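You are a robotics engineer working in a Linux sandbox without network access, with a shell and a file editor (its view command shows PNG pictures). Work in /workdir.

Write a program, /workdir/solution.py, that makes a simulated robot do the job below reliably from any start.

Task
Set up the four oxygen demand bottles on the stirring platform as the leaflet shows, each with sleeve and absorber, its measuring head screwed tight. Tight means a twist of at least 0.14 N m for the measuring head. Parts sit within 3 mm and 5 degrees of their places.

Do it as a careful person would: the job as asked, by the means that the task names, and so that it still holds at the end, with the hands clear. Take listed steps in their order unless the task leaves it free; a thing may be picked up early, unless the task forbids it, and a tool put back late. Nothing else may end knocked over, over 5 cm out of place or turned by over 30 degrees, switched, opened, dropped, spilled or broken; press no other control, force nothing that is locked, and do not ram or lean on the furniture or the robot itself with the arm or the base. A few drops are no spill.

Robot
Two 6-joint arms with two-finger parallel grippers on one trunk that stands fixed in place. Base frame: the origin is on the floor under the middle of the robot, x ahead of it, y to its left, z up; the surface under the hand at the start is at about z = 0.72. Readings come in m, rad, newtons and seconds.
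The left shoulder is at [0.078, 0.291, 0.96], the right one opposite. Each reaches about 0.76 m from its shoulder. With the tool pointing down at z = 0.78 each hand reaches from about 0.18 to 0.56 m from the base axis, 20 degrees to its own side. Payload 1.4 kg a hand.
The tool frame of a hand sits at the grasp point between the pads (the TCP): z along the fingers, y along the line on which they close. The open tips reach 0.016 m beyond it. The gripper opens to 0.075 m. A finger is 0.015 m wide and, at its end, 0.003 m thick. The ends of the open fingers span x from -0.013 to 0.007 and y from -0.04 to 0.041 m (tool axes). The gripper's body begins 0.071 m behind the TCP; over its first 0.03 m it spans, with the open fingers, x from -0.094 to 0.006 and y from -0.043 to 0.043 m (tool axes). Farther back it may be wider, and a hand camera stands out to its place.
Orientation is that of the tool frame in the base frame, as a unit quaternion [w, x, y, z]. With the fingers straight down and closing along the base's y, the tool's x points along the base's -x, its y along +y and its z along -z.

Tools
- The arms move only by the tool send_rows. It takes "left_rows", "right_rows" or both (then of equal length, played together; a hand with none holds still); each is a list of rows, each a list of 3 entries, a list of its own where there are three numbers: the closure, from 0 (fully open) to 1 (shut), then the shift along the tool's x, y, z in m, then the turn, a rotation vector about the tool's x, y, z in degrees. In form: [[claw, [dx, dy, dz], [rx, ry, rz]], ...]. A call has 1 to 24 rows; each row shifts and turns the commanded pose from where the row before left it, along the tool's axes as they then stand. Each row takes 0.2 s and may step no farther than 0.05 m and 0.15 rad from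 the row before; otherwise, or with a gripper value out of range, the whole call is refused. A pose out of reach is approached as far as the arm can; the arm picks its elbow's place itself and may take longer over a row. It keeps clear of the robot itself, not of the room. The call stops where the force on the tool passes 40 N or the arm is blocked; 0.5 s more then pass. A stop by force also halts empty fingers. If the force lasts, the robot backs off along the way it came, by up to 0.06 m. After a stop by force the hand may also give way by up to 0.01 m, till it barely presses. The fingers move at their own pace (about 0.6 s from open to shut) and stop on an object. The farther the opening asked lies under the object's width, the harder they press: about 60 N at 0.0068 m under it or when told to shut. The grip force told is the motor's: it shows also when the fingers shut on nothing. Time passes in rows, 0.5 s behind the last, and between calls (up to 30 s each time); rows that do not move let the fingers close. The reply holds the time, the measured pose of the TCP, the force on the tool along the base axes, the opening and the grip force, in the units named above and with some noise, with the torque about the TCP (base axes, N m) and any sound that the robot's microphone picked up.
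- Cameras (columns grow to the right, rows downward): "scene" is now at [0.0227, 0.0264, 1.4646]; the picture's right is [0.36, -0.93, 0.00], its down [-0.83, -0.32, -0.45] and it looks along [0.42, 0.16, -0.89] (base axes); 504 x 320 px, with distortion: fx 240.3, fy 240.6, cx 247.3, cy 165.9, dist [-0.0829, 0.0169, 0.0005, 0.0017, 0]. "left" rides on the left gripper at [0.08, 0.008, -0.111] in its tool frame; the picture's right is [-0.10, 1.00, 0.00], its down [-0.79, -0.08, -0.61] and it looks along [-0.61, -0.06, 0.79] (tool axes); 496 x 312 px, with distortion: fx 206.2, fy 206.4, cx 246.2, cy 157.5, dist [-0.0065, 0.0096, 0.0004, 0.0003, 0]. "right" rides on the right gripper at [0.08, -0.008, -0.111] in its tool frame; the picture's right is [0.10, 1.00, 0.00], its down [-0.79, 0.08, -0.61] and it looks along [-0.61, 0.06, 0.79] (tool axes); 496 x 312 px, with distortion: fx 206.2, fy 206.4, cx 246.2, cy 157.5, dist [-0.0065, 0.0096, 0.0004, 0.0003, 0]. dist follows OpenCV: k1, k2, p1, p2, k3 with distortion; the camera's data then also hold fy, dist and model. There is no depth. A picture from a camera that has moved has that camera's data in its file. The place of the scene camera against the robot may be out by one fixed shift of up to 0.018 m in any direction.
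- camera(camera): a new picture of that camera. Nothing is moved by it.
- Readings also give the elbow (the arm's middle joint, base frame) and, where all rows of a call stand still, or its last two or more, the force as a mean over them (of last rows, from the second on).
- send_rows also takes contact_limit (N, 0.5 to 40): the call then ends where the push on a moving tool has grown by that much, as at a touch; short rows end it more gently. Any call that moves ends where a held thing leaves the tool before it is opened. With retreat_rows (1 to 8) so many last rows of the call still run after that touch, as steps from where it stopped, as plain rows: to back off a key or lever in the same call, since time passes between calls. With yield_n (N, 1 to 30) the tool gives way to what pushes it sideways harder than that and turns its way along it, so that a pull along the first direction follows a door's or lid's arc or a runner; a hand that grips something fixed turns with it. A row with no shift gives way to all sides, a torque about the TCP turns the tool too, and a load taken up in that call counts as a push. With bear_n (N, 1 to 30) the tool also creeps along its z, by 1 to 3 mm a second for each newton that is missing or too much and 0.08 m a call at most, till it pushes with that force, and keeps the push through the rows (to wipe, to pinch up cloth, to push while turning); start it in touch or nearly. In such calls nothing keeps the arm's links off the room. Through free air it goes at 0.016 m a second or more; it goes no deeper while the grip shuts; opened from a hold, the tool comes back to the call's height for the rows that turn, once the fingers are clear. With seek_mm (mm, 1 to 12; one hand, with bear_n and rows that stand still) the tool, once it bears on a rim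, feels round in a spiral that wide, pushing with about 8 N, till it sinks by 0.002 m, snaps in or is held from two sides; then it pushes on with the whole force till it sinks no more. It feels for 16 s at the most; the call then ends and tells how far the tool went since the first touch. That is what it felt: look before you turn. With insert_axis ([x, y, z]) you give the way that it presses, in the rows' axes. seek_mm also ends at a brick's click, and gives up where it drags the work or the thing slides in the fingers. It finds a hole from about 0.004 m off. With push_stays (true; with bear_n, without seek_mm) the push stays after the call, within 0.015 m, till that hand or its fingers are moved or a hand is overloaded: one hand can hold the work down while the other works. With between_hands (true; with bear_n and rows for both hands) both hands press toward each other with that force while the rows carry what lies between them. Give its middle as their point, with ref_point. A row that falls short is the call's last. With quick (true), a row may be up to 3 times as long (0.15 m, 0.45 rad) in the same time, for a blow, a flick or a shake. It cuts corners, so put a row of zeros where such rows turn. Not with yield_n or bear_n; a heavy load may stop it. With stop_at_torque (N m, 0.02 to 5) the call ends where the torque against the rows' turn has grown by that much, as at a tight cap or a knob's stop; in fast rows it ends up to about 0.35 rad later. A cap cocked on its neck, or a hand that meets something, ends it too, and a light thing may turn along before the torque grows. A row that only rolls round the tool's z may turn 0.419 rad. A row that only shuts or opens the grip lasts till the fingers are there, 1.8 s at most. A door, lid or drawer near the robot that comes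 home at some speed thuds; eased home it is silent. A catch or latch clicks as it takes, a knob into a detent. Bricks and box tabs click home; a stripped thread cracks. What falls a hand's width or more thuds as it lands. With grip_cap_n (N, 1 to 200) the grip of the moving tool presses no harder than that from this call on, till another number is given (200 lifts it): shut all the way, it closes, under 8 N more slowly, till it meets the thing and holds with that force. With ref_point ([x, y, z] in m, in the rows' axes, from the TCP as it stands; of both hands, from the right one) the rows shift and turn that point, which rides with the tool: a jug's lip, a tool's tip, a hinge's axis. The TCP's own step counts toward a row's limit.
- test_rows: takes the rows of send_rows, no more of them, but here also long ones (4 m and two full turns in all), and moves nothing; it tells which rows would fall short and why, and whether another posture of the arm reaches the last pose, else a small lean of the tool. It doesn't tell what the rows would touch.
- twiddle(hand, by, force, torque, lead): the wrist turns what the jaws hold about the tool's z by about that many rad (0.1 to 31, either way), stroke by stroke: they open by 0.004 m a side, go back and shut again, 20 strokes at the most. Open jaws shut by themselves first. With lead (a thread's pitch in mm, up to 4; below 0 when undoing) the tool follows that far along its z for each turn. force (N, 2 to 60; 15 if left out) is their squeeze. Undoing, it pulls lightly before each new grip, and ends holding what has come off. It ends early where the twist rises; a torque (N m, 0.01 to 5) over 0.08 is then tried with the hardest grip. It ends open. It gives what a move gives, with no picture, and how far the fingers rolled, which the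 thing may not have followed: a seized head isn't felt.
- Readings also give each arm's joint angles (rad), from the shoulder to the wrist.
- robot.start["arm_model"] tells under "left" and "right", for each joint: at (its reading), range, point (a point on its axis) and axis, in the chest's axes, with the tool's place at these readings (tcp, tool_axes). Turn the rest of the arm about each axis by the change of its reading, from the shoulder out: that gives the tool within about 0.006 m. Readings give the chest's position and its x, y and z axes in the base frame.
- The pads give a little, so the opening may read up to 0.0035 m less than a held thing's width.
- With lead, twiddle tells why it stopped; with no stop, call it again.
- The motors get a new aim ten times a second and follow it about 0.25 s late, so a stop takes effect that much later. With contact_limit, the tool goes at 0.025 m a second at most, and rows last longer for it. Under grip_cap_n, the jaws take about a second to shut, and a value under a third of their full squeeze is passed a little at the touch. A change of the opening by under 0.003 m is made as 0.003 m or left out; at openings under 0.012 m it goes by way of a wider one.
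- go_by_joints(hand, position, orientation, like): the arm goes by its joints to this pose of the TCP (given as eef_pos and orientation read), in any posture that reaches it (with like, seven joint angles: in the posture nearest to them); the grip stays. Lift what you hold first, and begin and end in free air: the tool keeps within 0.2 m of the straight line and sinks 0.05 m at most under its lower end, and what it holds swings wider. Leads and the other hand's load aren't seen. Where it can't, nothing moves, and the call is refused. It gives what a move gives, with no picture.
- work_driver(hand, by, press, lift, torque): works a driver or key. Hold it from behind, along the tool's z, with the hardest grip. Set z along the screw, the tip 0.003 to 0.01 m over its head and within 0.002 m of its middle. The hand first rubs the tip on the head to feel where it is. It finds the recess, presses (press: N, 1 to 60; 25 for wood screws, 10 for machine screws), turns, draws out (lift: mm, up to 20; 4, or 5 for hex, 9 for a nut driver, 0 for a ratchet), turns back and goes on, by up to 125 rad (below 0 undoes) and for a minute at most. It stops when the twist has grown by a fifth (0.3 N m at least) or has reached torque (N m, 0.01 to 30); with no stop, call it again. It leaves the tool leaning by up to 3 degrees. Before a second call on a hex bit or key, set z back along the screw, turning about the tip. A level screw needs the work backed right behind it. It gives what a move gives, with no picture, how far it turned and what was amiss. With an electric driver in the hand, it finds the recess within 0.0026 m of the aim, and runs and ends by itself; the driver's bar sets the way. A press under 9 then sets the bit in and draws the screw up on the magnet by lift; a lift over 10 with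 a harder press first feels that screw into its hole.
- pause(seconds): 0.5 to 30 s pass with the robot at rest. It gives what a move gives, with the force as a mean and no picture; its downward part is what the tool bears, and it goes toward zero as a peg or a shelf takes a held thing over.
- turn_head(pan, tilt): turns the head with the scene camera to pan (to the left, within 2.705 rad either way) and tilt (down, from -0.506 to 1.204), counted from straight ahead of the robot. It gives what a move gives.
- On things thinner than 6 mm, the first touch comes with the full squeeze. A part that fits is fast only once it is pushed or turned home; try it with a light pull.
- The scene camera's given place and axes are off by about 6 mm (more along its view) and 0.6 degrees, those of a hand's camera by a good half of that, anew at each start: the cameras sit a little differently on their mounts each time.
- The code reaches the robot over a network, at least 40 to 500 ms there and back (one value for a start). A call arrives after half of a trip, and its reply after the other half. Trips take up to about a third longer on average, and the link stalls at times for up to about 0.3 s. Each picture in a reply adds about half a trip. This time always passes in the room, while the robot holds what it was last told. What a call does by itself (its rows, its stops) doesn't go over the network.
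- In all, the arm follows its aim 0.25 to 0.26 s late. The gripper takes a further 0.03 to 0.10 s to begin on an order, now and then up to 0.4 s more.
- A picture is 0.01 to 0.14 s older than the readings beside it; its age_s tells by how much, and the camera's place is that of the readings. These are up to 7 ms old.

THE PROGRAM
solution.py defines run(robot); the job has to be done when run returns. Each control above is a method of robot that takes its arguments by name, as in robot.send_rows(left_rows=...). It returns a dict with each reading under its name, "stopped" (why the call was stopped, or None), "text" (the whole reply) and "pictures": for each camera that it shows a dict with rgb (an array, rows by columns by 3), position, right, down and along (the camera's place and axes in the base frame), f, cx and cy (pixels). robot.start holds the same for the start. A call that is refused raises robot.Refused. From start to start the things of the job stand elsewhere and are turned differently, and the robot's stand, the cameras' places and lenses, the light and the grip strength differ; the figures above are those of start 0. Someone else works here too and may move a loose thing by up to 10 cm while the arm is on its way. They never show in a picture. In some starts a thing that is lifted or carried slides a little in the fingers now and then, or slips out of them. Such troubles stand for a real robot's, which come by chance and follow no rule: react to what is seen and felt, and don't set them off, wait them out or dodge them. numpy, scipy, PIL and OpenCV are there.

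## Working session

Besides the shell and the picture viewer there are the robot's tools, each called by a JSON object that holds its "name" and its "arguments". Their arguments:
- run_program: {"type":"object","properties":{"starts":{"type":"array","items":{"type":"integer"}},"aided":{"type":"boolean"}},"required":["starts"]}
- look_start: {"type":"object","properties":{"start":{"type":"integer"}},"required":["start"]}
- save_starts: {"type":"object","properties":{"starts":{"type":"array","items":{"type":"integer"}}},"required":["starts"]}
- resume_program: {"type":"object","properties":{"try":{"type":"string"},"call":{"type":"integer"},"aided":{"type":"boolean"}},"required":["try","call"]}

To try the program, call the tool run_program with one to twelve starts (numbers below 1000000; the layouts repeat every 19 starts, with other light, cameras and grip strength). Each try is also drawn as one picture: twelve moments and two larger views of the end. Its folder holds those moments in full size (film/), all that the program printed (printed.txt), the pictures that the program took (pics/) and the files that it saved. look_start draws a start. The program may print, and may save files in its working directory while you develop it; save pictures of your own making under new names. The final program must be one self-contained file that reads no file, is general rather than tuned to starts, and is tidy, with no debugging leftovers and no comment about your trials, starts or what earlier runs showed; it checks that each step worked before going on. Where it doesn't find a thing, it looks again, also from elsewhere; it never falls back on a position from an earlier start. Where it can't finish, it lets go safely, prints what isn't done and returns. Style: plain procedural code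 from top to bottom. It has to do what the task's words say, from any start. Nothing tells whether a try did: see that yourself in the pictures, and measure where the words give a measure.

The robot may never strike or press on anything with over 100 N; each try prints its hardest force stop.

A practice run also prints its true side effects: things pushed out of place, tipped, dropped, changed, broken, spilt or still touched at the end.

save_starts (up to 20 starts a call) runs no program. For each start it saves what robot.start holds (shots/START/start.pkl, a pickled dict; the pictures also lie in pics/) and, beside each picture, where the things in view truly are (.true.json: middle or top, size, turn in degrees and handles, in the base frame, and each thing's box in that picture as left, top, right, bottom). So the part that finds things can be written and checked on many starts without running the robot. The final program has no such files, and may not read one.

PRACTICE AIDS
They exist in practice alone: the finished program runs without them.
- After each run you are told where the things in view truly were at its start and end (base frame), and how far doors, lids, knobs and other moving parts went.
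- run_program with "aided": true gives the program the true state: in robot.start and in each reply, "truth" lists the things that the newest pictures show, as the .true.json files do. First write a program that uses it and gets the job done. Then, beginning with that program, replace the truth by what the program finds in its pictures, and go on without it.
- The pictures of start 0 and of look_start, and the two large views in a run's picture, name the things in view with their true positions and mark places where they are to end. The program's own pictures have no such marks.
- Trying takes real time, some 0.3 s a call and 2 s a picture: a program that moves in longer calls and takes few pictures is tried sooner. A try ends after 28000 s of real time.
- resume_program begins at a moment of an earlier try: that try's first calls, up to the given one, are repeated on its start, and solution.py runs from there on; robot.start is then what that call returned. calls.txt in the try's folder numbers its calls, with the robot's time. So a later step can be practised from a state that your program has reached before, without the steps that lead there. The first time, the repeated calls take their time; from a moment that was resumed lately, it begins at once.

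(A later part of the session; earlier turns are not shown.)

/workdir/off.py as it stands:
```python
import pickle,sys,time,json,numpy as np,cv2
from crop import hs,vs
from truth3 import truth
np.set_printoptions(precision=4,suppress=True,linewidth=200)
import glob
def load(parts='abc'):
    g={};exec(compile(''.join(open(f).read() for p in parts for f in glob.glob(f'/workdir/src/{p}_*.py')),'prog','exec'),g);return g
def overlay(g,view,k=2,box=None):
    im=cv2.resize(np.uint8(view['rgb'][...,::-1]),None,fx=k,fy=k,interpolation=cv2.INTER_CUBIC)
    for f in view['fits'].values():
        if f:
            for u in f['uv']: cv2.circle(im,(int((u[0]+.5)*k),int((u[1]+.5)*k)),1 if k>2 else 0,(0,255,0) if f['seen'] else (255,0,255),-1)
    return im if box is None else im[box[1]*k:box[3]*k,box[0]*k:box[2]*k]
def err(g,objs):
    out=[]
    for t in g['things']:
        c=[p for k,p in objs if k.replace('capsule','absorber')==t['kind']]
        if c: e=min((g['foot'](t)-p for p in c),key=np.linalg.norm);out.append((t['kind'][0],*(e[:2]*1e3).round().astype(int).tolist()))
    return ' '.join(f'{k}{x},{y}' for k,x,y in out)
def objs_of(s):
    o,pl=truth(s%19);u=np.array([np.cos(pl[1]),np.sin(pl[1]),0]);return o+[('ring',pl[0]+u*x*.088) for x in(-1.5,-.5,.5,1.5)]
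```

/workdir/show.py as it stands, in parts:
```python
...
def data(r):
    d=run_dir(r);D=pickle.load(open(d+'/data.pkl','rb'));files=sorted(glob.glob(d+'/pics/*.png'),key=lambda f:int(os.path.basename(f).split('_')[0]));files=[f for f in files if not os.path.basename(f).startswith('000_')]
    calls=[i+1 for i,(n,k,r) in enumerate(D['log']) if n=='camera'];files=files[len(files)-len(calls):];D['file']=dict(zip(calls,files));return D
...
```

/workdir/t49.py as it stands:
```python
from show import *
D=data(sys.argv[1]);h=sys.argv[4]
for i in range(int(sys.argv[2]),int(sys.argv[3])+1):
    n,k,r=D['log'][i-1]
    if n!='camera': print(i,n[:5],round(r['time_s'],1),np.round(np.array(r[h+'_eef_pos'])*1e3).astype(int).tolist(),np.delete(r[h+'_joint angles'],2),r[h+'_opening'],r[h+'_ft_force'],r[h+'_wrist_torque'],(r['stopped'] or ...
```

View /workdir/v/x.png

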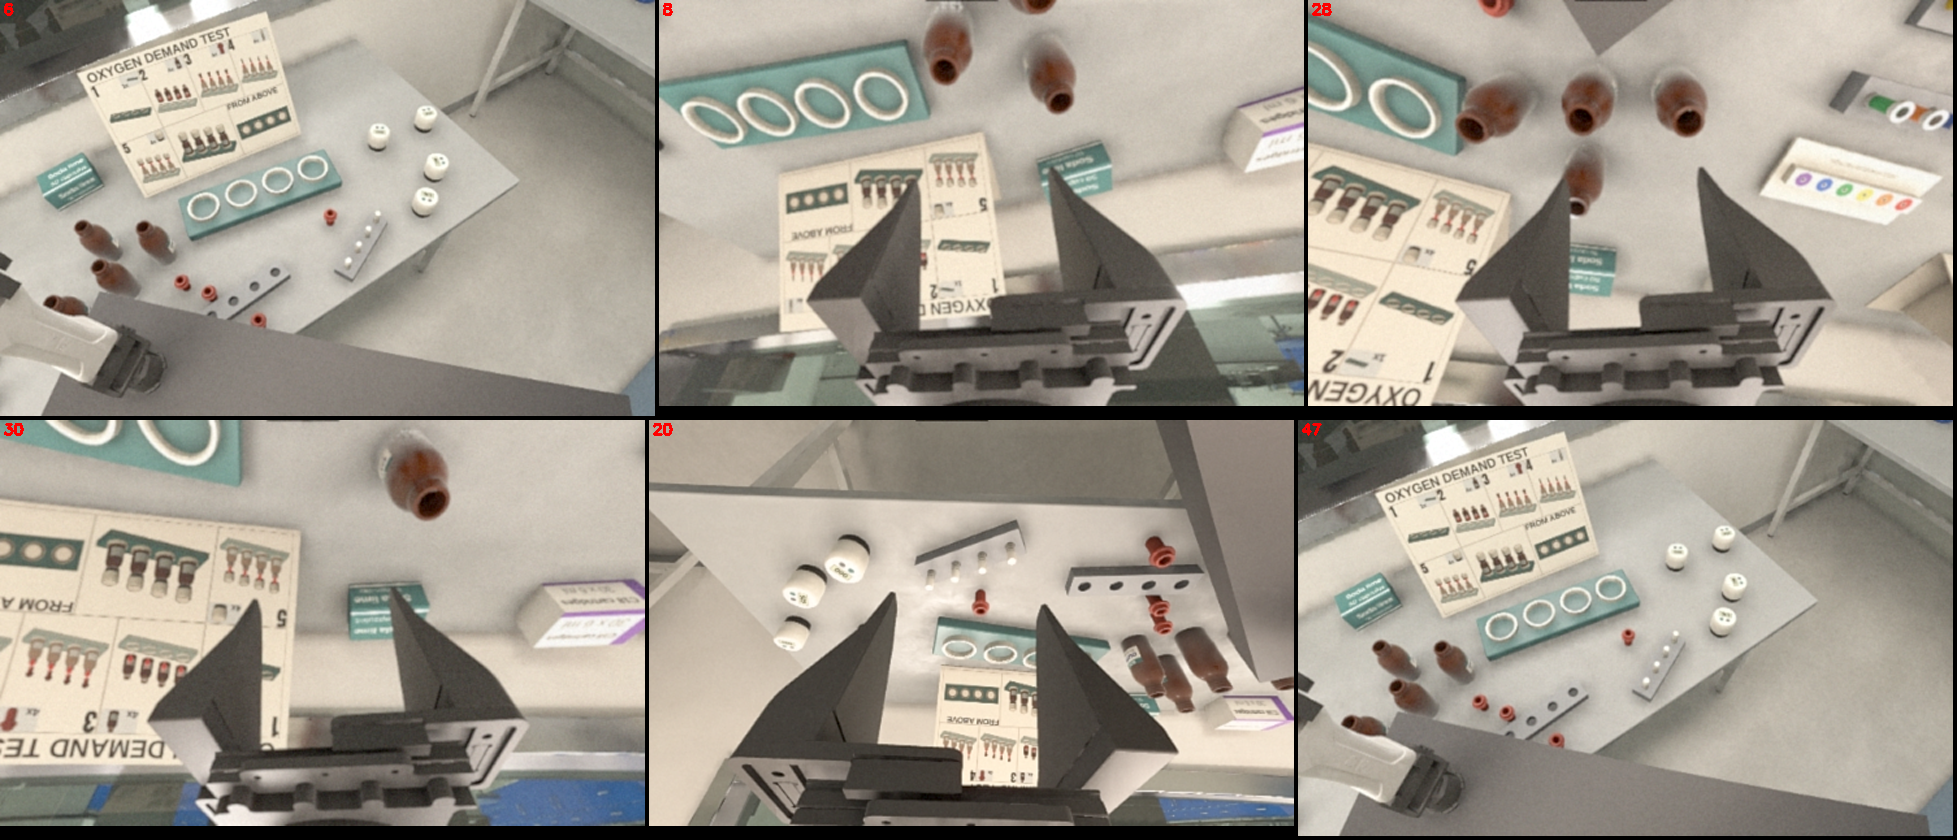

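```bash
cd /workdir; python3 - <<'EOF'
from show import *
for r,ns in [('043_start5706',[1005,1061]),('043_start5702',[1143,1144,1145,1152])]:
    D=data(r)
    for n in ns:
        t=D['log'][n-1][2]
        print(r,n,[l for l in t['text'].split('\n') if not any(l.startswith(k) for k in ['time_s', 'left_', 'right_', 'chest', 'head pan', 'taken', 'stops so'])],t['stopped'])
print(list(t.keys()))
EOF
grep "tightening\|strokes" runs/043_start5702/dev.txt; python3 t49.py 043_start5702 1140 1147 left | cut -c1-100; python3 t49.py 043_start5706 1000 1008 left | cut -c1-100;python3 t49.py 043_start5706 1005 1005 right | cut -c1-100
```

```text
043_start5706 1005 ['left hand out of reach, approached as far as the arm can: row 2 (row 2: the arm would meet the other arm; short by 0.012 m and 0.0 rad)', "left joints allow a turn about the tool's z of: [1.745, 0.0]", 'the right forearm leant on something, up to 5 N'] None
043_start5706 1061 ['left hand out of reach, approached as far as the arm can: row 4 (row 4: the arm would meet the other arm; short by 0.008 m and 0.0 rad)', "left joints allow a turn about the tool's z of: [1.745, 0.0]"] None
043_start5702 1143 ["left hand out of reach, approached as far as the arm can: row 11 (row 11: the arm can't take that pose from this posture; short by 0.012 m and 0.017 rad)", "left joints allow a turn about the tool's z of: [2.269, -1.745]"] None
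043_start5702 1144 ["left hand out of reach, approached as far as the arm can: row 1 (row 1: the arm can't take that pose from this posture; short by 0.019 m and 0.052 rad)", "left joints allow a turn about the tool's z of: [2.269, -1.745]"] None
043_start5702 1145 ["left hand out of reach, approached as far as the arm can: row 1 (row 1: the arm can't take that pose from this posture; short by 0.018 m and 0.052 rad)", "left joints allow a turn about the tool's z of: [2.269, -1.745]"] None
043_start5702 1152 [] None
['stopped', 'text', 'time_s', 'left_eef_pos', 'left_orientation', 'left_ft_force', 'left_wrist_torque', 'left_opening', 'left_grasp_force', 'left_joint angles', 'left_elbow', 'right_eef_pos', 'right_orientation', 'right_ft_force', 'right_wrist_torque', 'right_opening', 'right_grasp_force', 'right_joint angles', 'right_elbow', 'chest position', 'chest axes', 'head pan, tilt', 'truth', 'pictures']
#667 strokes ('left', array([ 60.,  45., -67.]))
#762 tightening ('right', 0.011, array([ 85.,  56.,  32., -67.,  82.]))
#860 strokes ('left', array([ 50.,  28., -68.]))
#965 tightening ('left', 0.005, array([ 40., -28., -52.,  -5.,  82.]))
#1000 strokes ('right', array([70., 60.,  4.]))
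#1043 tightening ('left', 0.005, array([ 40., -28., -52.,  -4.,  82.]))
#1084 strokes ('right', array([70., 59.,  3.]))
#1122 tightening ('left', 0.005, array([ 40., -28., -52.,  -4.,  82.]))
1140 send_ 1894.5 [478, 311, 980] [-0.065  0.283  1.531  0.859  1.567  0.365] 0.0634 [1.4, -0.4, -0.
1141 send_ 1896.1 [478, 311, 980] [-0.065  0.283  1.531  0.859  1.567  0.365] 0.0634 [2.0, -0.7, 0.6
1142 send_ 1896.9 [478, 311, 980] [-0.065  0.283  1.531  0.859  1.567  0.365] 0.0634 [0.5, 0.5, 0.0]
1143 send_ 1899.8 [562, 21, 1010] [0.536 0.984 0.333 1.169 1.723 0.216] 0.0634 [-0.9, 0.6, -0.3] [-0
1144 send_ 1900.7 [553, 26, 966] [0.536 1.054 0.33  1.223 1.719 0.204] 0.0634 [-4.6, 3.1, -3.3] [0.0
1145 send_ 1901.5 [551, 27, 958] [0.536 1.054 0.36  1.22  1.719 0.204] 0.0634 [-10.7, 7.6, -8.4] [0.
1146 send_ 1904.8 [422, 291, 969] [-0.009  0.063  1.836  0.773  1.625  0.503] 0.0634 [5.5, -0.7, 1.9
1147 send_ 1905.8 [420, 291, 967] [-0.009  0.061  1.845  0.773  1.625  0.504] 0.0634 [3.4, -0.6, 2.4
1000 send_ 1691.8 [100, 534, 1027] [-1.4   -0.066  1.688  1.389  1.571  0.005] 0.064 [1.2, -1.7, -0.
1001 send_ 1697.3 [533, 139, 969] [0.328 0.674 0.99  1.026 1.571 0.005] 0.064 [5.1, -1.3, 3.2] [-0.0
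1002 send_ 1699.0 [522, 65, 942] [0.469 0.726 1.012 0.925 1.569 0.007] 0.064 [4.3, -2.5, 2.4] [0.02,
1004 send_ 1700.3 [523, 66, 940] [0.471 0.724 1.025 0.911 1.58  0.01 ] 0.064 [7.8, -4.2, 2.2] [-0.01
1005 send_ 1701.3 [524, 66, 934] [0.469 0.719 1.058 0.88  1.58  0.009] 0.064 [3.7, -1.7, 0.4] [0.02,
1006 send_ 1703.1 [523, 66, 999] [0.469 0.759 0.733 1.145 1.58  0.009] 0.064 [-10.7, 5.6, -5.6] [-0.
1007 send_ 1708.5 [140, 540, 1049] [-1.258  0.     1.534  1.464  1.564  0.017] 0.064 [1.5, 3.6, 1.7]
1008 send_ 1709.7 [97, 527, 1051] [-1.414 -0.059  1.585  1.503  1.562  0.009] 0.064 [1.7, 2.7, 1.6] 
1005 send_ 1701.3 [522, 61, 820] [ 0.867  0.951  1.587 -0.482  2.463  0.403] 0.054 [-1.3, 0.0, 1.6] 
```

```bash
cd /workdir; grep -v " look \| turn \|regrip" runs/043_start5702/dev.txt | cut -c1-230 | awk -F'[# ]' '$2>=960 && $2<=1125'; python3 t49.py 043_start5702 966 992 left | cut -c1-100; grep -l "short by" runs/0[23]*/dev.txt
```

```text
#965 tightening ('left', 0.005, array([ 40., -28., -52.,  -5.,  82.]))
#978 close_in True right b12 [0.1, 0.2, -3.8]
#982 >> ['left hand out of reach, approached as far as the arm can: row 9 (row 9: the arm would meet the other arm; short by 0.009 m and 0.0 rad)']
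#984 >> ['left hand out of reach, approached as far as the arm can: row 2 (row 2: the arm would meet the other arm; short by 0.008 m and 0.0 rad)']
#985 >> ["left hand out of reach, approached as far as the arm can: row 5 (row 5: the arm can't take that pose from this posture; short by 0.01 m and 0.0 rad)"]
#985 close_in False left [] [0.8, -0.5, 98.4]
#986 >> ["left hand out of reach, approached as far as the arm can: row 1 (row 1: the arm can't take that pose from this posture; short by 0.011 m and 0.017 rad)"]
#987 TRAVEL FAILED left [0.1008 0.5365 1.03  ] [0.5617 0.2527 0.9623]
#994 >> ["left hand out of reach, approached as far as the arm can: row 7 (row 7: the arm can't take that pose from this posture; short by 0.01 m and 0.017 rad)"]
#995 >> ["left hand out of reach, approached as far as the arm can: row 2 (row 2: the arm can't take that pose from this posture; short by 0.01 m and 0.017 rad)"]
#995 TRAVEL FAILED left [0.5875 0.1121 0.96  ] [0.6011 0.0507 0.9907]
#996 >> ["left hand out of reach, approached as far as the arm can: row 1 (row 1: the arm can't take that pose from this posture; short by 0.016 m and 0.035 rad)"]
#997 TRAVEL FAILED left [0.1008 0.5365 1.03  ] [0.5344 0.2656 0.9543]
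#1000 inspect True h7
#1000 strokes ('right', array([70., 60.,  4.]))
#1001 >> ['left hand out of reach, approached as far as the arm can: row 10 (row 10: the arm would meet the other arm; short by 0.031 m and 0.07 rad)']
#1002 TRAVEL FAILED left [0.1008 0.5365 1.03  ] [0.4851 0.3494 0.961 ]
#1010 close_in True right h7 [-0.2, -0.3, 0.3]
#1043 tightening ('left', 0.005, array([ 40., -28., -52.,  -4.,  82.]))
#1044 >> ['left hand out of reach, approached as far as the arm can: row 9 (row 9: the arm would meet the other arm; short by 0.027 m and 0.052 rad)']
#1045 TRAVEL FAILED left [0.1008 0.5365 1.03  ] [0.523  0.2851 0.9717]
#1065 close_in True right b12 [0.7, -0.3, 2.3]
#1068 >> ["left hand out of reach, approached as far as the arm can: row 9 (row 9: the arm can't take that pose from this posture; short by 0.022 m and 0.052 rad)"]
#1069 >> ["left hand out of reach, approached as far as the arm can: row 1 (row 1: the arm can't take that pose from this posture; short by 0.012 m and 0.035 rad)"]
#1069 TRAVEL FAILED left [0.6182 0.103  0.9456] [0.5959 0.0885 0.99  ]
#1069 close_in False left [] [-22.3, -14.5, 79.4]
#1070 >> ["left hand out of reach, approached as far as the arm can: row 1 (row 1: the arm can't take that pose from this posture; short by 0.013 m and 0.052 rad)"]
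#1071 TRAVEL FAILED left [0.1008 0.5365 1.03  ] [0.5136 0.2679 0.9597]
#1078 >> ["left hand out of reach, approached as far as the arm can: row 10 (row 10: the arm can't take that pose from this posture; short by 0.021 m and 0.052 rad)"]
#1079 >> ["left hand out of reach, approached as far as the arm can: row 1 (row 1: the arm can't take that pose from this posture; short by 0.019 m and 0.052 rad)"]
#1079 TRAVEL FAILED left [0.588  0.1133 0.96  ] [0.5921 0.0516 0.9883]
#1080 >> ["left hand out of reach, approached as far as the arm can: row 1 (row 1: the arm can't take that pose from this posture; short by 0.009 m and 0.0 rad)"]
#1081 TRAVEL FAILED left [0.1008 0.5365 1.03  ] [0.4951 0.2593 0.9581]
#1084 inspect True h7
#1084 strokes ('right', array([70., 59.,  3.]))
#1085 >> ['left hand out of reach, approached as far as the arm can: row 8 (row 8: the arm would meet the other arm; short by 0.004 m and 0.0 rad)']
#1086 TRAVEL FAILED left [0.1008 0.5365 1.03  ] [0.4582 0.3291 0.9702]
#1097 close_in True right h7 [0.8, -0.1, -1.3]
#1122 tightening ('left', 0.005, array([ 40., -28., -52.,  -4.,  82.]))
#1123 >> ['left hand out of reach, approached as far as the arm can: row 7 (row 7: the arm would meet the other arm; short by 0.013 m and 0.035 rad)']
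#1124 TRAVEL FAILED left [0.1008 0.5365 1.03  ] [0.4722 0.3095 0.9741]
966 send_ 1558.1 [301, 326, 1034] [-0.358 -0.473  2.059  1.025  1.035 -0.73 ] 0.0672 [-2.2, -1.8, -2
967 send_ 1562.5 [96, 559, 1027] [-1.449 -0.052  1.674  1.309  1.545 -0.009] 0.0672 [1.1, -2.1, -0.5
968 go_by 1563.4 [101, 539, 1029] [-1.405 -0.065  1.677  1.381  1.566 -0.002] 0.0672 [-0.9, 0.1, 0.0
969 send_ 1564.5 [101, 539, 1029] [-1.405 -0.065  1.677  1.381  1.566 -0.002] 0.0672 [0.1, 0.8, -0.1
970 send_ 1570.0 [101, 539, 1029] [-1.405 -0.065  1.677  1.381  1.566 -0.002] 0.0672 [-0.1, 1.9, 0.1
971 send_ 1575.5 [101, 539, 1029] [-1.403 -0.065  1.677  1.381  1.566 -0.002] 0.0672 [-1.2, 1.4, 0.1
972 send_ 1577.9 [101, 539, 1029] [-1.403 -0.065  1.677  1.381  1.566 -0.002] 0.0672 [-0.7, 1.3, 0.0
974 send_ 1581.1 [101, 538, 1029] [-1.403 -0.065  1.677  1.381  1.566 -0.002] 0.0672 [-0.5, 1.4, 0.7
976 send_ 1582.7 [101, 538, 1029] [-1.403 -0.065  1.679  1.381  1.566 -0.002] 0.0672 [-0.3, 0.5, 0.6
977 send_ 1583.7 [101, 538, 1029] [-1.403 -0.065  1.679  1.381  1.566 -0.002] 0.0672 [0.1, 2.7, 0.6]
978 send_ 1584.8 [101, 538, 1029] [-1.403 -0.065  1.679  1.381  1.566 -0.002] 0.0672 [-0.1, 1.2, 0.3
979 send_ 1586.4 [101, 538, 1029] [-1.403 -0.065  1.679  1.381  1.566 -0.002] 0.0672 [-0.4, 2.0, 1.2
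980 send_ 1587.2 [101, 538, 1029] [-1.405 -0.065  1.677  1.381  1.566 -0.002] 0.0634 [0.4, 1.6, 0.8]
981 send_ 1592.7 [596, 253, 990] [ 0.063  0.62   1.07   0.785  1.473 -0.073] 0.0634 [1.2, 0.4, 0.2] 
982 send_ 1595.1 [617, 96, 962] [ 0.325  0.815  0.892  0.689  1.452 -0.08 ] 0.0634 [3.6, 0.2, 0.5] [
984 send_ 1596.5 [618, 95, 962] [ 0.325  0.815  0.892  0.684  1.452 -0.08 ] 0.0634 [5.7, -1.1, 2.8] 
985 send_ 1598.2 [618, 95, 1020] [ 0.325  1.002  0.302  1.087  1.452 -0.08 ] 0.0634 [0.0, 0.2, 0.0] 
986 send_ 1599.1 [616, 104, 1019] [ 0.311  0.96   0.38   1.065  1.456 -0.079] 0.0634 [5.0, -2.1, 0.8
987 send_ 1601.1 [566, 251, 969] [0.038 0.607 1.127 0.862 1.431 0.138] 0.0634 [10.0, -0.9, 2.1] [0.0
988 send_ 1602.2 [568, 251, 979] [0.04  0.588 1.133 0.846 1.431 0.138] 0.0634 [7.3, 0.0, 2.9] [0.02,
989 send_ 1605.2 [567, 251, 976] [0.038 0.588 1.141 0.846 1.431 0.138] 0.0634 [6.3, -0.2, 1.9] [0.07
990 send_ 1610.7 [567, 251, 976] [0.038 0.586 1.143 0.846 1.429 0.138] 0.0634 [6.3, -0.8, 2.0] [0.04
991 send_ 1616.2 [567, 251, 976] [0.038 0.586 1.143 0.846 1.429 0.138] 0.0634 [4.9, 0.3, 1.4] [0.03,
992 send_ 1618.8 [566, 251, 976] [0.038 0.586 1.145 0.846 1.429 0.138] 0.0634 [5.7, 0.3, 2.0] [0.06,
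runs/024_start8/dev.txt
runs/028_start1997/dev.txt
runs/030_start2016/dev.txt
```

```bash
cd /workdir && wc -l src/*.py && cat src/a_head.py && cat src/d_motion.py
```

```text
  240 src/a_head.py
  160 src/b_belief.py
  667 src/c_vision.py
  205 src/d_motion.py
  252 src/e_plan.py
  134 src/f_survey.py
  361 src/g_handle.py
   49 src/h_run.py
 2068 total
"""Set up four oxygen demand bottles on the stirring platform.

The parts are found in the pictures by colour and outline. One Kalman filter holds their places
together with the errors of the arms and cameras, and every picture refines it. Following the
leaflet, the bottles go into the rings, the sleeves into the necks and the absorbers into the
sleeves; then each head is run down its thread and tightened while the other hand holds the bottle.
"""
import itertools

import cv2
import numpy as np
from scipy.linalg import block_diag
from scipy.spatial.transform import Rotation

UP = np.array([0.0, 0.0, 1.0])
TABLE = 0.72
SIDE = {'left': 1.0, 'right': -1.0}
OTHER = {'left': 'right', 'right': 'left'}

# Every part is round. Profiles are (radius, height) in mm, from the foot up the outside.
# The collar is the dark foot of a head, and all that shows well of one that stands on its top.
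KINDS = ('ring', 'head', 'sleeve', 'bottle', 'absorber')
PROFILE = {kind: np.array(points) / 1000 for kind, points in {
    'ring': [[29, 0], [35.1, 0], [35.1, 14], [30.7, 14], [29, 0]],
    'head': [[0, 0], [22.4, 0], [23.65, 1], [23.65, 17], [25.85, 17.1], [25.9, 49.8], [23, 54],
             [0, 54]],
    'sleeve': [[0, 0], [6.9, 0], [9.7, 4.5], [9.7, 34.1], [15.1, 34.1], [15.1, 37], [10.9, 37],
               [10.9, 46], [7.8, 46], [6.5, 45], [6.5, 4], [0, 4]],
    'bottle': [[0, 0], [24.6, 0], [26.8, 1.9], [26.8, 82.4], [24.2, 91], [19.3, 99], [14.7, 104.5],
               [14.9, 112.5], [15.5, 113], [15.5, 122], [14.7, 125], [11.5, 125], [11.5, 100],
               [0, 100]],
    'absorber': [[0, 0], [5.93, 0], [5.93, 49.5], [5.5, 50], [0, 50]],
    'collar': [[0, 0], [22.4, 0], [23.65, 1], [23.65, 17], [0, 17]],
}.items()}
CREASES = {'ring': [1, 2, 3], 'head': [4], 'sleeve': [8], 'bottle': [11]}
STRIPES = {'absorber': np.arange(0.008, 0.033, 0.004)}
SOFTNESS = dict.fromkeys(PROFILE, 0.0002) | {'bottle': 0.0005, 'absorber': 0.0001}
RADIUS = {kind: profile[:, 0].max() for kind, profile in PROFILE.items()}
HEIGHT = {kind: profile[:, 1].max() for kind, profile in PROFILE.items()}
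LEVEL = {'ring': TABLE + 0.028, 'head': TABLE, 'sleeve': TABLE, 'bottle': TABLE,
         'absorber': TABLE + 0.007}

# The angles from upright at which a fallen part may come to rest.
FALLEN = {'ring': [], 'bottle': [90], 'sleeve': [80.5], 'absorber': [90], 'head': [90, 180]}

# How a part is held: the closure before the grip, the squeeze, the least opening in the grip, its
# weight, how far above the grip the hand is clear of it, and how far the grip's height may be out.
GRIP = {kind: dict(zip(('claw', 'squeeze', 'least', 'weight', 'hover', 'leeway'), values))
        for kind, values in {'bottle': (0.0, 60, 0.04, 2.5, 0.08, 0.004),
                             'sleeve': (0.3, 3, 0.008, 0.0, 0.045, 0.0015),
                             'absorber': (0.5, 10, 0.006, 0.0, 0.035, 0.0012),
                             'head': (0.0, 60, 0.04, 0.6, 0.05, 0.0025)}.items()}

# What a part goes onto; the height of its foot over that thing's foot when it is clear of it, at
# its rim, to be let go and at rest; and how far from the middle it may be lowered.
FIT = {kind: dict(zip(('on', 'clear', 'rim', 'let go', 'rest', 'aside'), values)) for kind, values in {
    'bottle': ('ring', 0.014, 0.014, -0.002, 0.0, 0.0013),
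    'sleeve': ('bottle', 0.125, 0.125, 0.099, 0.091, 0.0012),
    'absorber': ('sleeve', 0.046, 0.046, 0.011, 0.004, 0.0007),
    'head': ('bottle', 0.145, 0.128, 0.116, 0.119, 0.001)}.items()}
SCREWED_HEIGHT, THREAD_TURN, THREAD_LEAD = 0.111, 4 * np.pi, 0.004 / (2 * np.pi)

# The arms, in joint angles from the shoulder to the wrist.
LOWEST = np.array([-1.7, -1.4, 0.48, -1.47, 0.25, -1.95])
HIGHEST = np.array([2.0, 1.9, 2.85, 1.47, 2.9, 1.95])
STIFFNESS = np.array([80.0, 80.0, 80.0, 10.0, 10.0, 10.0])
FRICTION = np.radians([0.2, 0.55, 0.27, 0.2, 0.2, 0.2])
PLAY = np.radians([0.17, 0.08, 0.08, 0.12, 0.12, 0.12])
FULL_OPENING = 0.075

# A finger's outline as its camera sees it: x, distance outward from the pad, z (tool axes).
FINGER = np.array([[6.7, 18.4, -39.3], [6.7, 11.4, -22.3], [6.7, 7, -11.4], [6.7, 2.46, 14.9],
                   [6.7, 0, 15.6], [-4.1, 0, 16.7], [-17.9, 0, 1.7], [-44.5, 0, -40.3]]) / 1000

# Balls that cover the hand: x, y, z, radius. Those of a finger count y from its pad.
FINGER_BALLS = np.array([
    [1, 1.5, 13, 3], [3, 3, 2, 4], [-9, 3, 2, 4], [2, 5, -11, 6], [-17, 5, -11, 6], [0, 8, -24, 8],
    [-24, 7, -24, 8], [-4, 11, -39, 11], [-20, 11, -39, 11], [-34, 11, -39, 11], [-6, 12, -56, 13],
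    [-28, 12, -56, 13], [-50, 12, -58, 13], [-76, 12, -62, 12]]) / 1000
PALM_BALLS = np.array(
    [[x, y, -76, 13] for x in (-5, -31, -57, -83) for y in (-32, 0, 32)]
    + [[-44, 0, z, 31] for z in (-105, -135, -166, -190)]
    + [[-82, 0, -92, 18], [-90, 0, -166, 36], [-108, 0, -166, 34], [83, 0, -117, 17]]
    + [[x, 0, -120, 8] for x in (5, 25, 45, 62)]) / 1000

# Obstacles are upright rounded boxes: x, y, heading, half length, half width, rounding, top.
CHEST = [0.0, 0.0, 0.0, 0.155, 0.43, 0.0, 0.86]
BODY = [[0.0, 0.0, 0.0, 0.155, 0.43, 0.015, 0.875], [0.0, 0.0, 0.0, 0.0, 0.0, 0.07, 1.5],
        [0.06, 0.3, 0.0, 0.0, 0.0, 0.075, 1.02], [0.06, -0.3, 0.0, 0.0, 0.0, 0.075, 1.02]]

job = {}
belief = {}
arms = {}
things = []


# ---------------------------------------------------------------- geometry

def rotation(vector):
    return cv2.Rodrigues(np.array(vector, float))[0]


def unit(vectors):
    return vectors / (np.linalg.norm(vectors, axis=-1, keepdims=True) + 1e-12)


def ramp(value, zero, one):
    return np.clip((value - zero) / (one - zero), 0, 1).astype(np.float32)


def heading(angle):
    return np.stack([np.cos(angle), np.sin(angle), np.zeros_like(angle)], -1)


def bearing(start, end):
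    return np.arctan2(end[..., 1] - start[..., 1], end[..., 0] - start[..., 0])


def distance(a, b):
    return np.hypot(a[..., 0] - b[..., 0], a[..., 1] - b[..., 1])


def shoulder(hand):
    return np.array([0.06, 0.3 * SIDE[hand], 0.96])


def tool(azimuth, tilt):
    """Tool axes with a level closing line; the fingers lean from straight down toward azimuth."""
    azimuth, tilt = np.broadcast_arrays(azimuth, tilt)
    out, cos, sin = heading(azimuth), np.cos(tilt)[..., None], np.sin(tilt)[..., None]
    return np.stack([-out * cos - UP * sin, np.cross(UP, out), out * sin - UP * cos], -1)


def azimuth_and_tilt(axes):
    azimuth = np.arctan2(-axes[0, 1], axes[1, 1])
    return azimuth, np.arctan2(axes[:, 2] @ heading(azimuth), -axes[2, 2])


def upright(axis):
    return axis[2] > 0.9


def pitch(axis, azimuth):
    """How far a part's axis leans from upright toward this azimuth."""
    return np.arctan2(heading(azimuth) @ axis, axis[2])


def aligned(axis, azimuth):
    """The nearest azimuth at which the fingers close squarely on a part with this axis."""
    if abs(axis[2]) > 0.9:
        return azimuth
    along = np.arctan2(axis[1], axis[0])
    return along + np.pi * np.round((azimuth - along) / np.pi)


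def fallen_frames(kind, step):
    """The axes that a fallen part may have, at headings this many degrees apart."""
    return [tool(np.radians(angle), np.radians(180 - lean))
            for lean in FALLEN[kind] for angle in range(0, 360, step if lean < 180 else 360)]


def resting_feet(kind, spots, axis):
    """Where the foot of a part is if it rests on the bench with its middle over each spot."""
    depth = (PROFILE[kind] @ [np.hypot(*axis[:2]), -axis[2]]).max()
    level = LEVEL[kind] if upright(axis) else TABLE + depth
    return (spots - axis * HEIGHT[kind] / 2) * [1, 1, 0] + UP * level


def forward(hand, q):
    """The TCP, the tool axes and the Jacobian at these joint angles."""
    side = SIDE[hand]
    steps = [(0, 0, 0), (0.02, 0, 0), (0, 0, 0.264), (0.245, 0, 0.06), (0.074, 0, 0), (0, 0, 0)]
    hinges = np.array([(0, 0, -side), (0, 1, 0), (0, 1, 0), (0, 1, 0), (0, 0, side), (-side, 0, 0)])
    point, axes, pivots, spins = shoulder(hand), np.eye(3), [], []
    for step, hinge, angle in zip(steps, hinges, q - np.radians([0, 0, 90, 0, 90, 0])):
        point = point + axes @ step
        pivots.append(point)
        spins.append(axes @ hinge)
        axes = axes @ rotation(hinge * angle)
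    axes = axes @ rotation([0, np.pi / 2, 0])
    point = point + axes @ [0.044, 0, 0.1663]
    return point, axes, np.hstack([np.cross(spins, point - np.array(pivots)), spins]).T


def inverse(hand, point, axes):
    """Joint angles with the elbow up, for one pose or arrays of poses; a far pose is drawn in."""
    wrist = point - 0.1663 * axes[..., 2] - 0.044 * axes[..., 0] - shoulder(hand)
    swing = np.arctan2(wrist[..., 1], wrist[..., 0])
    out, across = heading(swing), heading(swing + np.pi / 2)
    x, z = [((axes[..., k] * out).sum(-1), (axes[..., k] * across).sum(-1), axes[..., 2, k])
            for k in (0, 2)]
    pitch = np.arctan2(z[0], z[2]) % (2 * np.pi) - np.pi / 2
    yaw, cos, sin = np.arcsin(np.clip(z[1], -1, 1)), np.cos(pitch), np.sin(pitch)
    roll = np.arctan2(np.cos(yaw) * x[1] + np.sin(yaw) * (sin * x[2] - cos * x[0]),
                      -sin * x[0] - cos * x[2])
    reach = np.hypot(wrist[..., 0], wrist[..., 1]) - 0.02 - 0.074 * cos
    rise = wrist[..., 2] + 0.074 * sin
    upper, fore, crank = 0.264, np.hypot(0.245, 0.06), np.arctan2(0.06, 0.245)
    bend = np.arccos(np.clip((reach ** 2 + rise ** 2 - upper ** 2 - fore ** 2) / (2 * upper * fore),
                             -1, np.cos(LOWEST[2] - crank)))
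    lift = np.arctan2(reach, rise) - np.arctan2(fore * np.sin(bend), upper + fore * np.cos(bend))
    elbow = bend + crank
    return np.stack([-SIDE[hand] * swing, lift, elbow, pitch - lift - elbow + np.pi / 2,
                     np.pi / 2 + SIDE[hand] * yaw, -SIDE[hand] * roll], -1)


def arm_balls(hand, point, axes, opening):
    """Centres and radii of the balls of the fingers, then of the palm, then of the forearm."""
    finger = FINGER_BALLS + [0, opening / 2, 0, 0]
    local = np.vstack([finger, finger * [1, -1, 1, 1], PALM_BALLS])
    q = inverse(hand, point, axes)
    out, lift, fore = heading(-SIDE[hand] * q[..., 0]), q[..., 1:2], q[..., 1:2] + q[..., 2:3]
    elbow = shoulder(hand) + out * (0.02 + 0.264 * np.sin(lift)) + UP * 0.264 * np.cos(lift)
    root = elbow + 0.06 * (UP * np.sin(fore) - out * np.cos(fore))
    along = out * np.sin(fore) + UP * np.cos(fore)
    forearm = np.stack([elbow] + [root + along * d for d in (0.06, 0.12, 0.18, 0.245)], -2)
    centres = point[..., None, :] + local[:, :3] @ np.swapaxes(axes, -1, -2)
    return np.concatenate([centres, forearm], -2), np.r_[local[:, 3], .06, .045, .04, .04, .045]


def box_gap(centres, radii, boxes):
    """The least distance of each set of balls from the boxes."""
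    x, y, angle, length, width, rounding, top = np.reshape(boxes, (-1, 7)).T
    dx, dy = centres[..., 0:1] - x, centres[..., 1:2] - y
    along = np.abs(dx * np.cos(angle) + dy * np.sin(angle)) - length
    across = np.abs(dy * np.cos(angle) - dx * np.sin(angle)) - width
    aside = np.hypot(np.maximum(along, 0), np.maximum(across, 0)) - rounding
    above = centres[..., 2:3] - top
    gap = np.hypot(np.maximum(aside, 0), np.maximum(above, 0))
    gap += np.minimum(np.maximum(aside, above), 0)
    return (gap.min(-1, initial=1.0) - radii).min(-1)


def ball_gap(centres, radii, other_centres, other_radii):
    """The least distance of each set of balls from one other set."""
    squares = ((centres ** 2).sum(-1)[..., None] + (other_centres ** 2).sum(-1)
               - 2 * centres @ other_centres.T)
    return (np.sqrt(np.maximum(squares, 0)) - radii[:, None] - other_radii).min((-1, -2))


# ---------------------------------------------------------------- moving

def play(hand, aims, **options):
    """Send the hand through these aims for its joints; False if it didn't get through."""
    robot, arm = job['robot'], arms[hand]
    path, rows = [arm['aim']], []
    for aim in np.clip(aims, LOWEST - 0.05, HIGHEST + 0.05):
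        move = forward(hand, aim)[2] @ (aim - path[-1])
        count = max(np.linalg.norm(move[:3]) / 0.04, np.linalg.norm(move[3:]) / 0.13,
                    np.abs(aim - path[-1]).max() / 0.12)
        path += list(np.linspace(path[-1], aim, int(count) + 2)[1:])
    poses = [forward(hand, aim)[:2] for aim in path]
    for (start, axes), (end, end_axes) in zip(poses, poses[1:]):
        turn = Rotation.from_matrix(axes.T @ end_axes).as_rotvec(degrees=True)
        rows.append([float(arm['claw']), ((end - start) @ axes).tolist(), turn.tolist()])
    for first in range(0, len(rows), 24):
        try:
            reply = robot.send_rows(**{hand + '_rows': rows[first:first + 24]}, **options)
        except robot.Refused:
            return False
        take_readings(reply)
        arm.update(aim=path[:first + 25][-1], parked=False)
        if reply['stopped']:
            arm['aim'] = arm['q'].copy()
            take_readings(robot.pause(seconds=1.0))
            return False
    return True


def spare_lead(hand):
    """By how much the aim leads the joints, beyond what the sag takes."""
    arm = arms[hand]
    return arm['aim'] - arm['q'] - sag(hand, arm['q'], arm['borne'])


def follow(hand, goals, press=0.0):
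    """Lead the joints through these angles: each aim runs ahead by the friction and by the sag."""
    arm = arms[hand]
    last, aims = arm['q'], []
    lead = np.clip(spare_lead(hand) - arm['bias'], -FRICTION, FRICTION)
    weights = np.linspace(arm['borne'], arm['load'] - press, min(len(goals), 3) + 1)
    for i, goal in enumerate(goals):
        lead = np.clip(lead + (goal - last) * FRICTION / 0.002, -FRICTION, FRICTION)
        aims.append(goal + lead + arm['bias'] + sag(hand, goal, weights[:i + 2][-1]))
        last = goal
    arm['borne'] = weights[-1]
    return play(hand, aims)


def line(hand, point, axes, step=0.012, press=0.0):
    start, start_axes, _ = hand_frame(hand)
    turn = Rotation.from_matrix(start_axes.T @ axes).as_rotvec()
    count = max(np.linalg.norm(point - start) / step, np.linalg.norm(turn) / 0.08)
    shares = np.linspace(0, 1, int(count) + 3)[1:, None]
    turned = start_axes @ Rotation.from_rotvec(shares * turn).as_matrix()
    return follow(hand, joints_for(hand, start + shares * (point - start), turned), press)


def lift(hand, rise, step=0.012, press=0.0):
    point, axes, _ = hand_frame(hand)
    return line(hand, point + UP * rise, axes, step, press)


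def work_down(hand, drop):
    """Sink the aim as a whole while it circles, which frees the joints and what sits on a rim."""
    point, axes, _ = hand_frame(hand)
    shares = np.r_[np.linspace(0.1, 1, 10), 1]
    circle = heading(12 * shares) * 0.003 * np.sin(np.pi * shares)[:, None]
    steps = joints_for(hand, point - np.outer(drop * shares, UP), axes) - joints_for(hand, point, axes)
    steps[:, 3:5] += circle[:, :2] / 0.2
    return play(hand, arms[hand]['aim'] + steps)


def settle(hand, point, axes, lever=(0, 0, 0), aside=0.0007, above=0.002):
    """Trim the hand, by the wrist where that will do, till the lever's end is where it belongs."""
    arm = arms[hand]
    for _ in range(10):
        now, now_axes, _ = hand_frame(hand)
        error = point + axes @ lever - now - now_axes @ lever
        if np.hypot(*error[:2]) < aside and abs(error[2]) < above or np.abs(error).max() > 0.025:
            break
        whole = joints_for(hand, point, axes) - arm['q']
        slopes = carried(forward(hand, arm['q'])[2], now_axes @ lever)
        step = np.r_[0, 0, 0, np.linalg.solve(slopes[:2, 3:5], error[:2]), 0]
        if abs(error[2] - slopes[2] @ step) > above or np.abs(step - whole)[3:].max() > 0.02:
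            step = whole * (np.abs(whole) > [0.002, 0.002, 0.002, 0, 0, 0])
        lead = np.clip(spare_lead(hand) - arm['bias'], -FRICTION, FRICTION)
        change = 0.8 * (step + FRICTION * np.sign(step) - lead) * (np.abs(step) > 0.0012)
        room = FRICTION + 0.03 - np.sign(change) * spare_lead(hand)
        change = np.sign(change) * np.clip(room, 0, np.abs(change))
        if np.abs(change).max() < 1e-4:
            break
        play(hand, [arm['aim'] + change / 2, arm['aim'] + change])
    excess = spare_lead(hand) - np.clip(spare_lead(hand), -FRICTION, FRICTION)
    arm['bias'] = excess / max(1, np.abs(excess).max() / 0.02)
    return np.linalg.norm(error) < 0.004 + above


def set_claw(hand, closure, **options):
    arms[hand]['claw'] = closure
    play(hand, [arms[hand]['aim']], **options)


def gap_of(closure):
    return FULL_OPENING * (1 - closure)


def cargo_balls(hand):
    """Balls that cover what the hand holds, in the tool frame."""
    thing = held(hand)
    if not thing:
        return np.zeros((0, 3)), np.zeros(0)
    (point, axes, _), (place, frame, _) = hand_frame(hand), thing_frame(thing)
    radius, height = RADIUS[thing['kind']], HEIGHT[thing['kind']]
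    centres = place + np.outer(np.linspace(0.5 * radius, height - 0.5 * radius, 5), frame[:, 2])
    return (centres - point) @ axes, np.full(5, 1.12 * radius)


def swept_balls(hand, points, axes):
    centres, radii = arm_balls(hand, points, axes, arms[hand]['opening'])
    cargo, sizes = cargo_balls(hand)
    cargo = points[..., None, :] + cargo @ np.swapaxes(axes, -1, -2)
    return np.concatenate([centres, cargo], -2), np.r_[radii, sizes]


def balls_now(hand):
    return swept_balls(hand, *hand_frame(hand)[:2])


def to_polar(hand, point, axes):
    """Reach, swing and height about the shoulder, the tool's turn from the swing, and its tilt."""
    azimuth, tilt = azimuth_and_tilt(axes)
    swing = bearing(shoulder(hand), point)
    return np.array([distance(shoulder(hand), point), swing, point[2],
                     (azimuth - swing + np.pi) % (2 * np.pi) - np.pi, tilt])


def from_polar(hand, polar):
    reach, swing, height, turn, tilt = np.moveaxis(np.asarray(polar, float), -1, 0)
    points = shoulder(hand) * [1, 1, 0] + heading(swing) * reach[..., None] + UP * height[..., None]
    return points, tool(swing + turn, tilt)


def route(hand, corners):
    """Joint angles along these polar corners, and by how much they miss the clearance wanted."""
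    path = [corners[0]]
    for corner in corners[1:]:
        count = np.abs((corner - path[-1]) / [0.03, 0.075, 0.025, 0.1, 0.07]).max()
        path += list(np.linspace(path[-1], corner, int(np.ceil(count)) + 1)[1:])
    joints = np.clip(joints_for(hand, *from_polar(hand, path + path[-1:])), LOWEST, HIGHEST)
    poses = [true_pose(hand, q)[:2] for q in joints]
    centres, radii = swept_balls(hand, *[np.array(part) for part in zip(*poses)])
    clutter = TABLE + (0.115 if len(loose('bottle')) else 0.05)
    gaps = np.stack([box_gap(centres, radii, obstacles()),
                     ball_gap(centres, radii, *balls_now(OTHER[hand])) - 0.015,
                     (centres[..., 2] - radii).min(-1) - clutter], 1)
    wanted = 0.025
    for end in (0, -1):
        away = distance(centres[:, 0], centres[end, 0])[:, None]
        wanted = np.minimum(wanted, gaps[end] - 0.002 + np.maximum(away - 0.01, 0) * [0.3, 0.3, 1.5])
    return joints[1:], np.maximum(wanted - gaps, 0).max(0) @ [1, 1, 0.2]


def travel(hand, point, axes):
    """Rise, cross over and come down to a pose, along the lowest way that is clear."""
    start, end = to_polar(hand, *hand_frame(hand)[:2]), to_polar(hand, point, axes)
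    lowest, best = min(start[2], end[2]), (None, np.inf)
    for extra, inner in itertools.product(np.arange(0, 1.12 - lowest, 0.025), (1.0, 0.3)):
        up, down = start.copy(), end.copy()
        up[2], down[2] = max(start[2], lowest + extra), max(end[2], lowest + extra)
        drawn_in = [np.r_[min(inner, up[0], down[0]), corner[1], max(up[2], down[2]), corner[3:]]
                    for corner in (up, down) if inner < 1]
        joints, lack = route(hand, [start, up, *drawn_in, down, end])
        if lack < best[1] - 0.001:
            best = joints, lack
        if best[1] <= 0.001:
            break
    arms[hand]['bias'] = arms[hand]['bias'] * 0.5
    return follow(hand, best[0]) and np.linalg.norm(hand_frame(hand)[0] - point) < 0.03


def parking_pose(hand):
    return from_polar(hand, [0.24, 1.4 * SIDE[hand], 1.03, 0, 0.15])


def go_home(hand):
    """Go to the parking pose by the joints, which also sets right what is known of the arm's aim."""
    robot, (point, axes) = job['robot'], parking_pose(hand)
    aim = inverse(hand, point, axes)
    try:
        take_readings(robot.go_by_joints(
            hand=hand, position=point.tolist(), like=np.insert(aim, 2, 0).tolist(),
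            orientation=np.roll(Rotation.from_matrix(axes).as_quat(), 1).tolist()))
    except robot.Refused:
        return
    arms[hand].update(aim=aim, bias=np.zeros(6), parked=True)


def park(*hands):
    """Bring hands beside the robot, out of each other's way and out of the scene picture."""
    for hand in hands:
        if not arms[hand]['parked'] and travel(hand, *parking_pose(hand)):
            go_home(hand)
```

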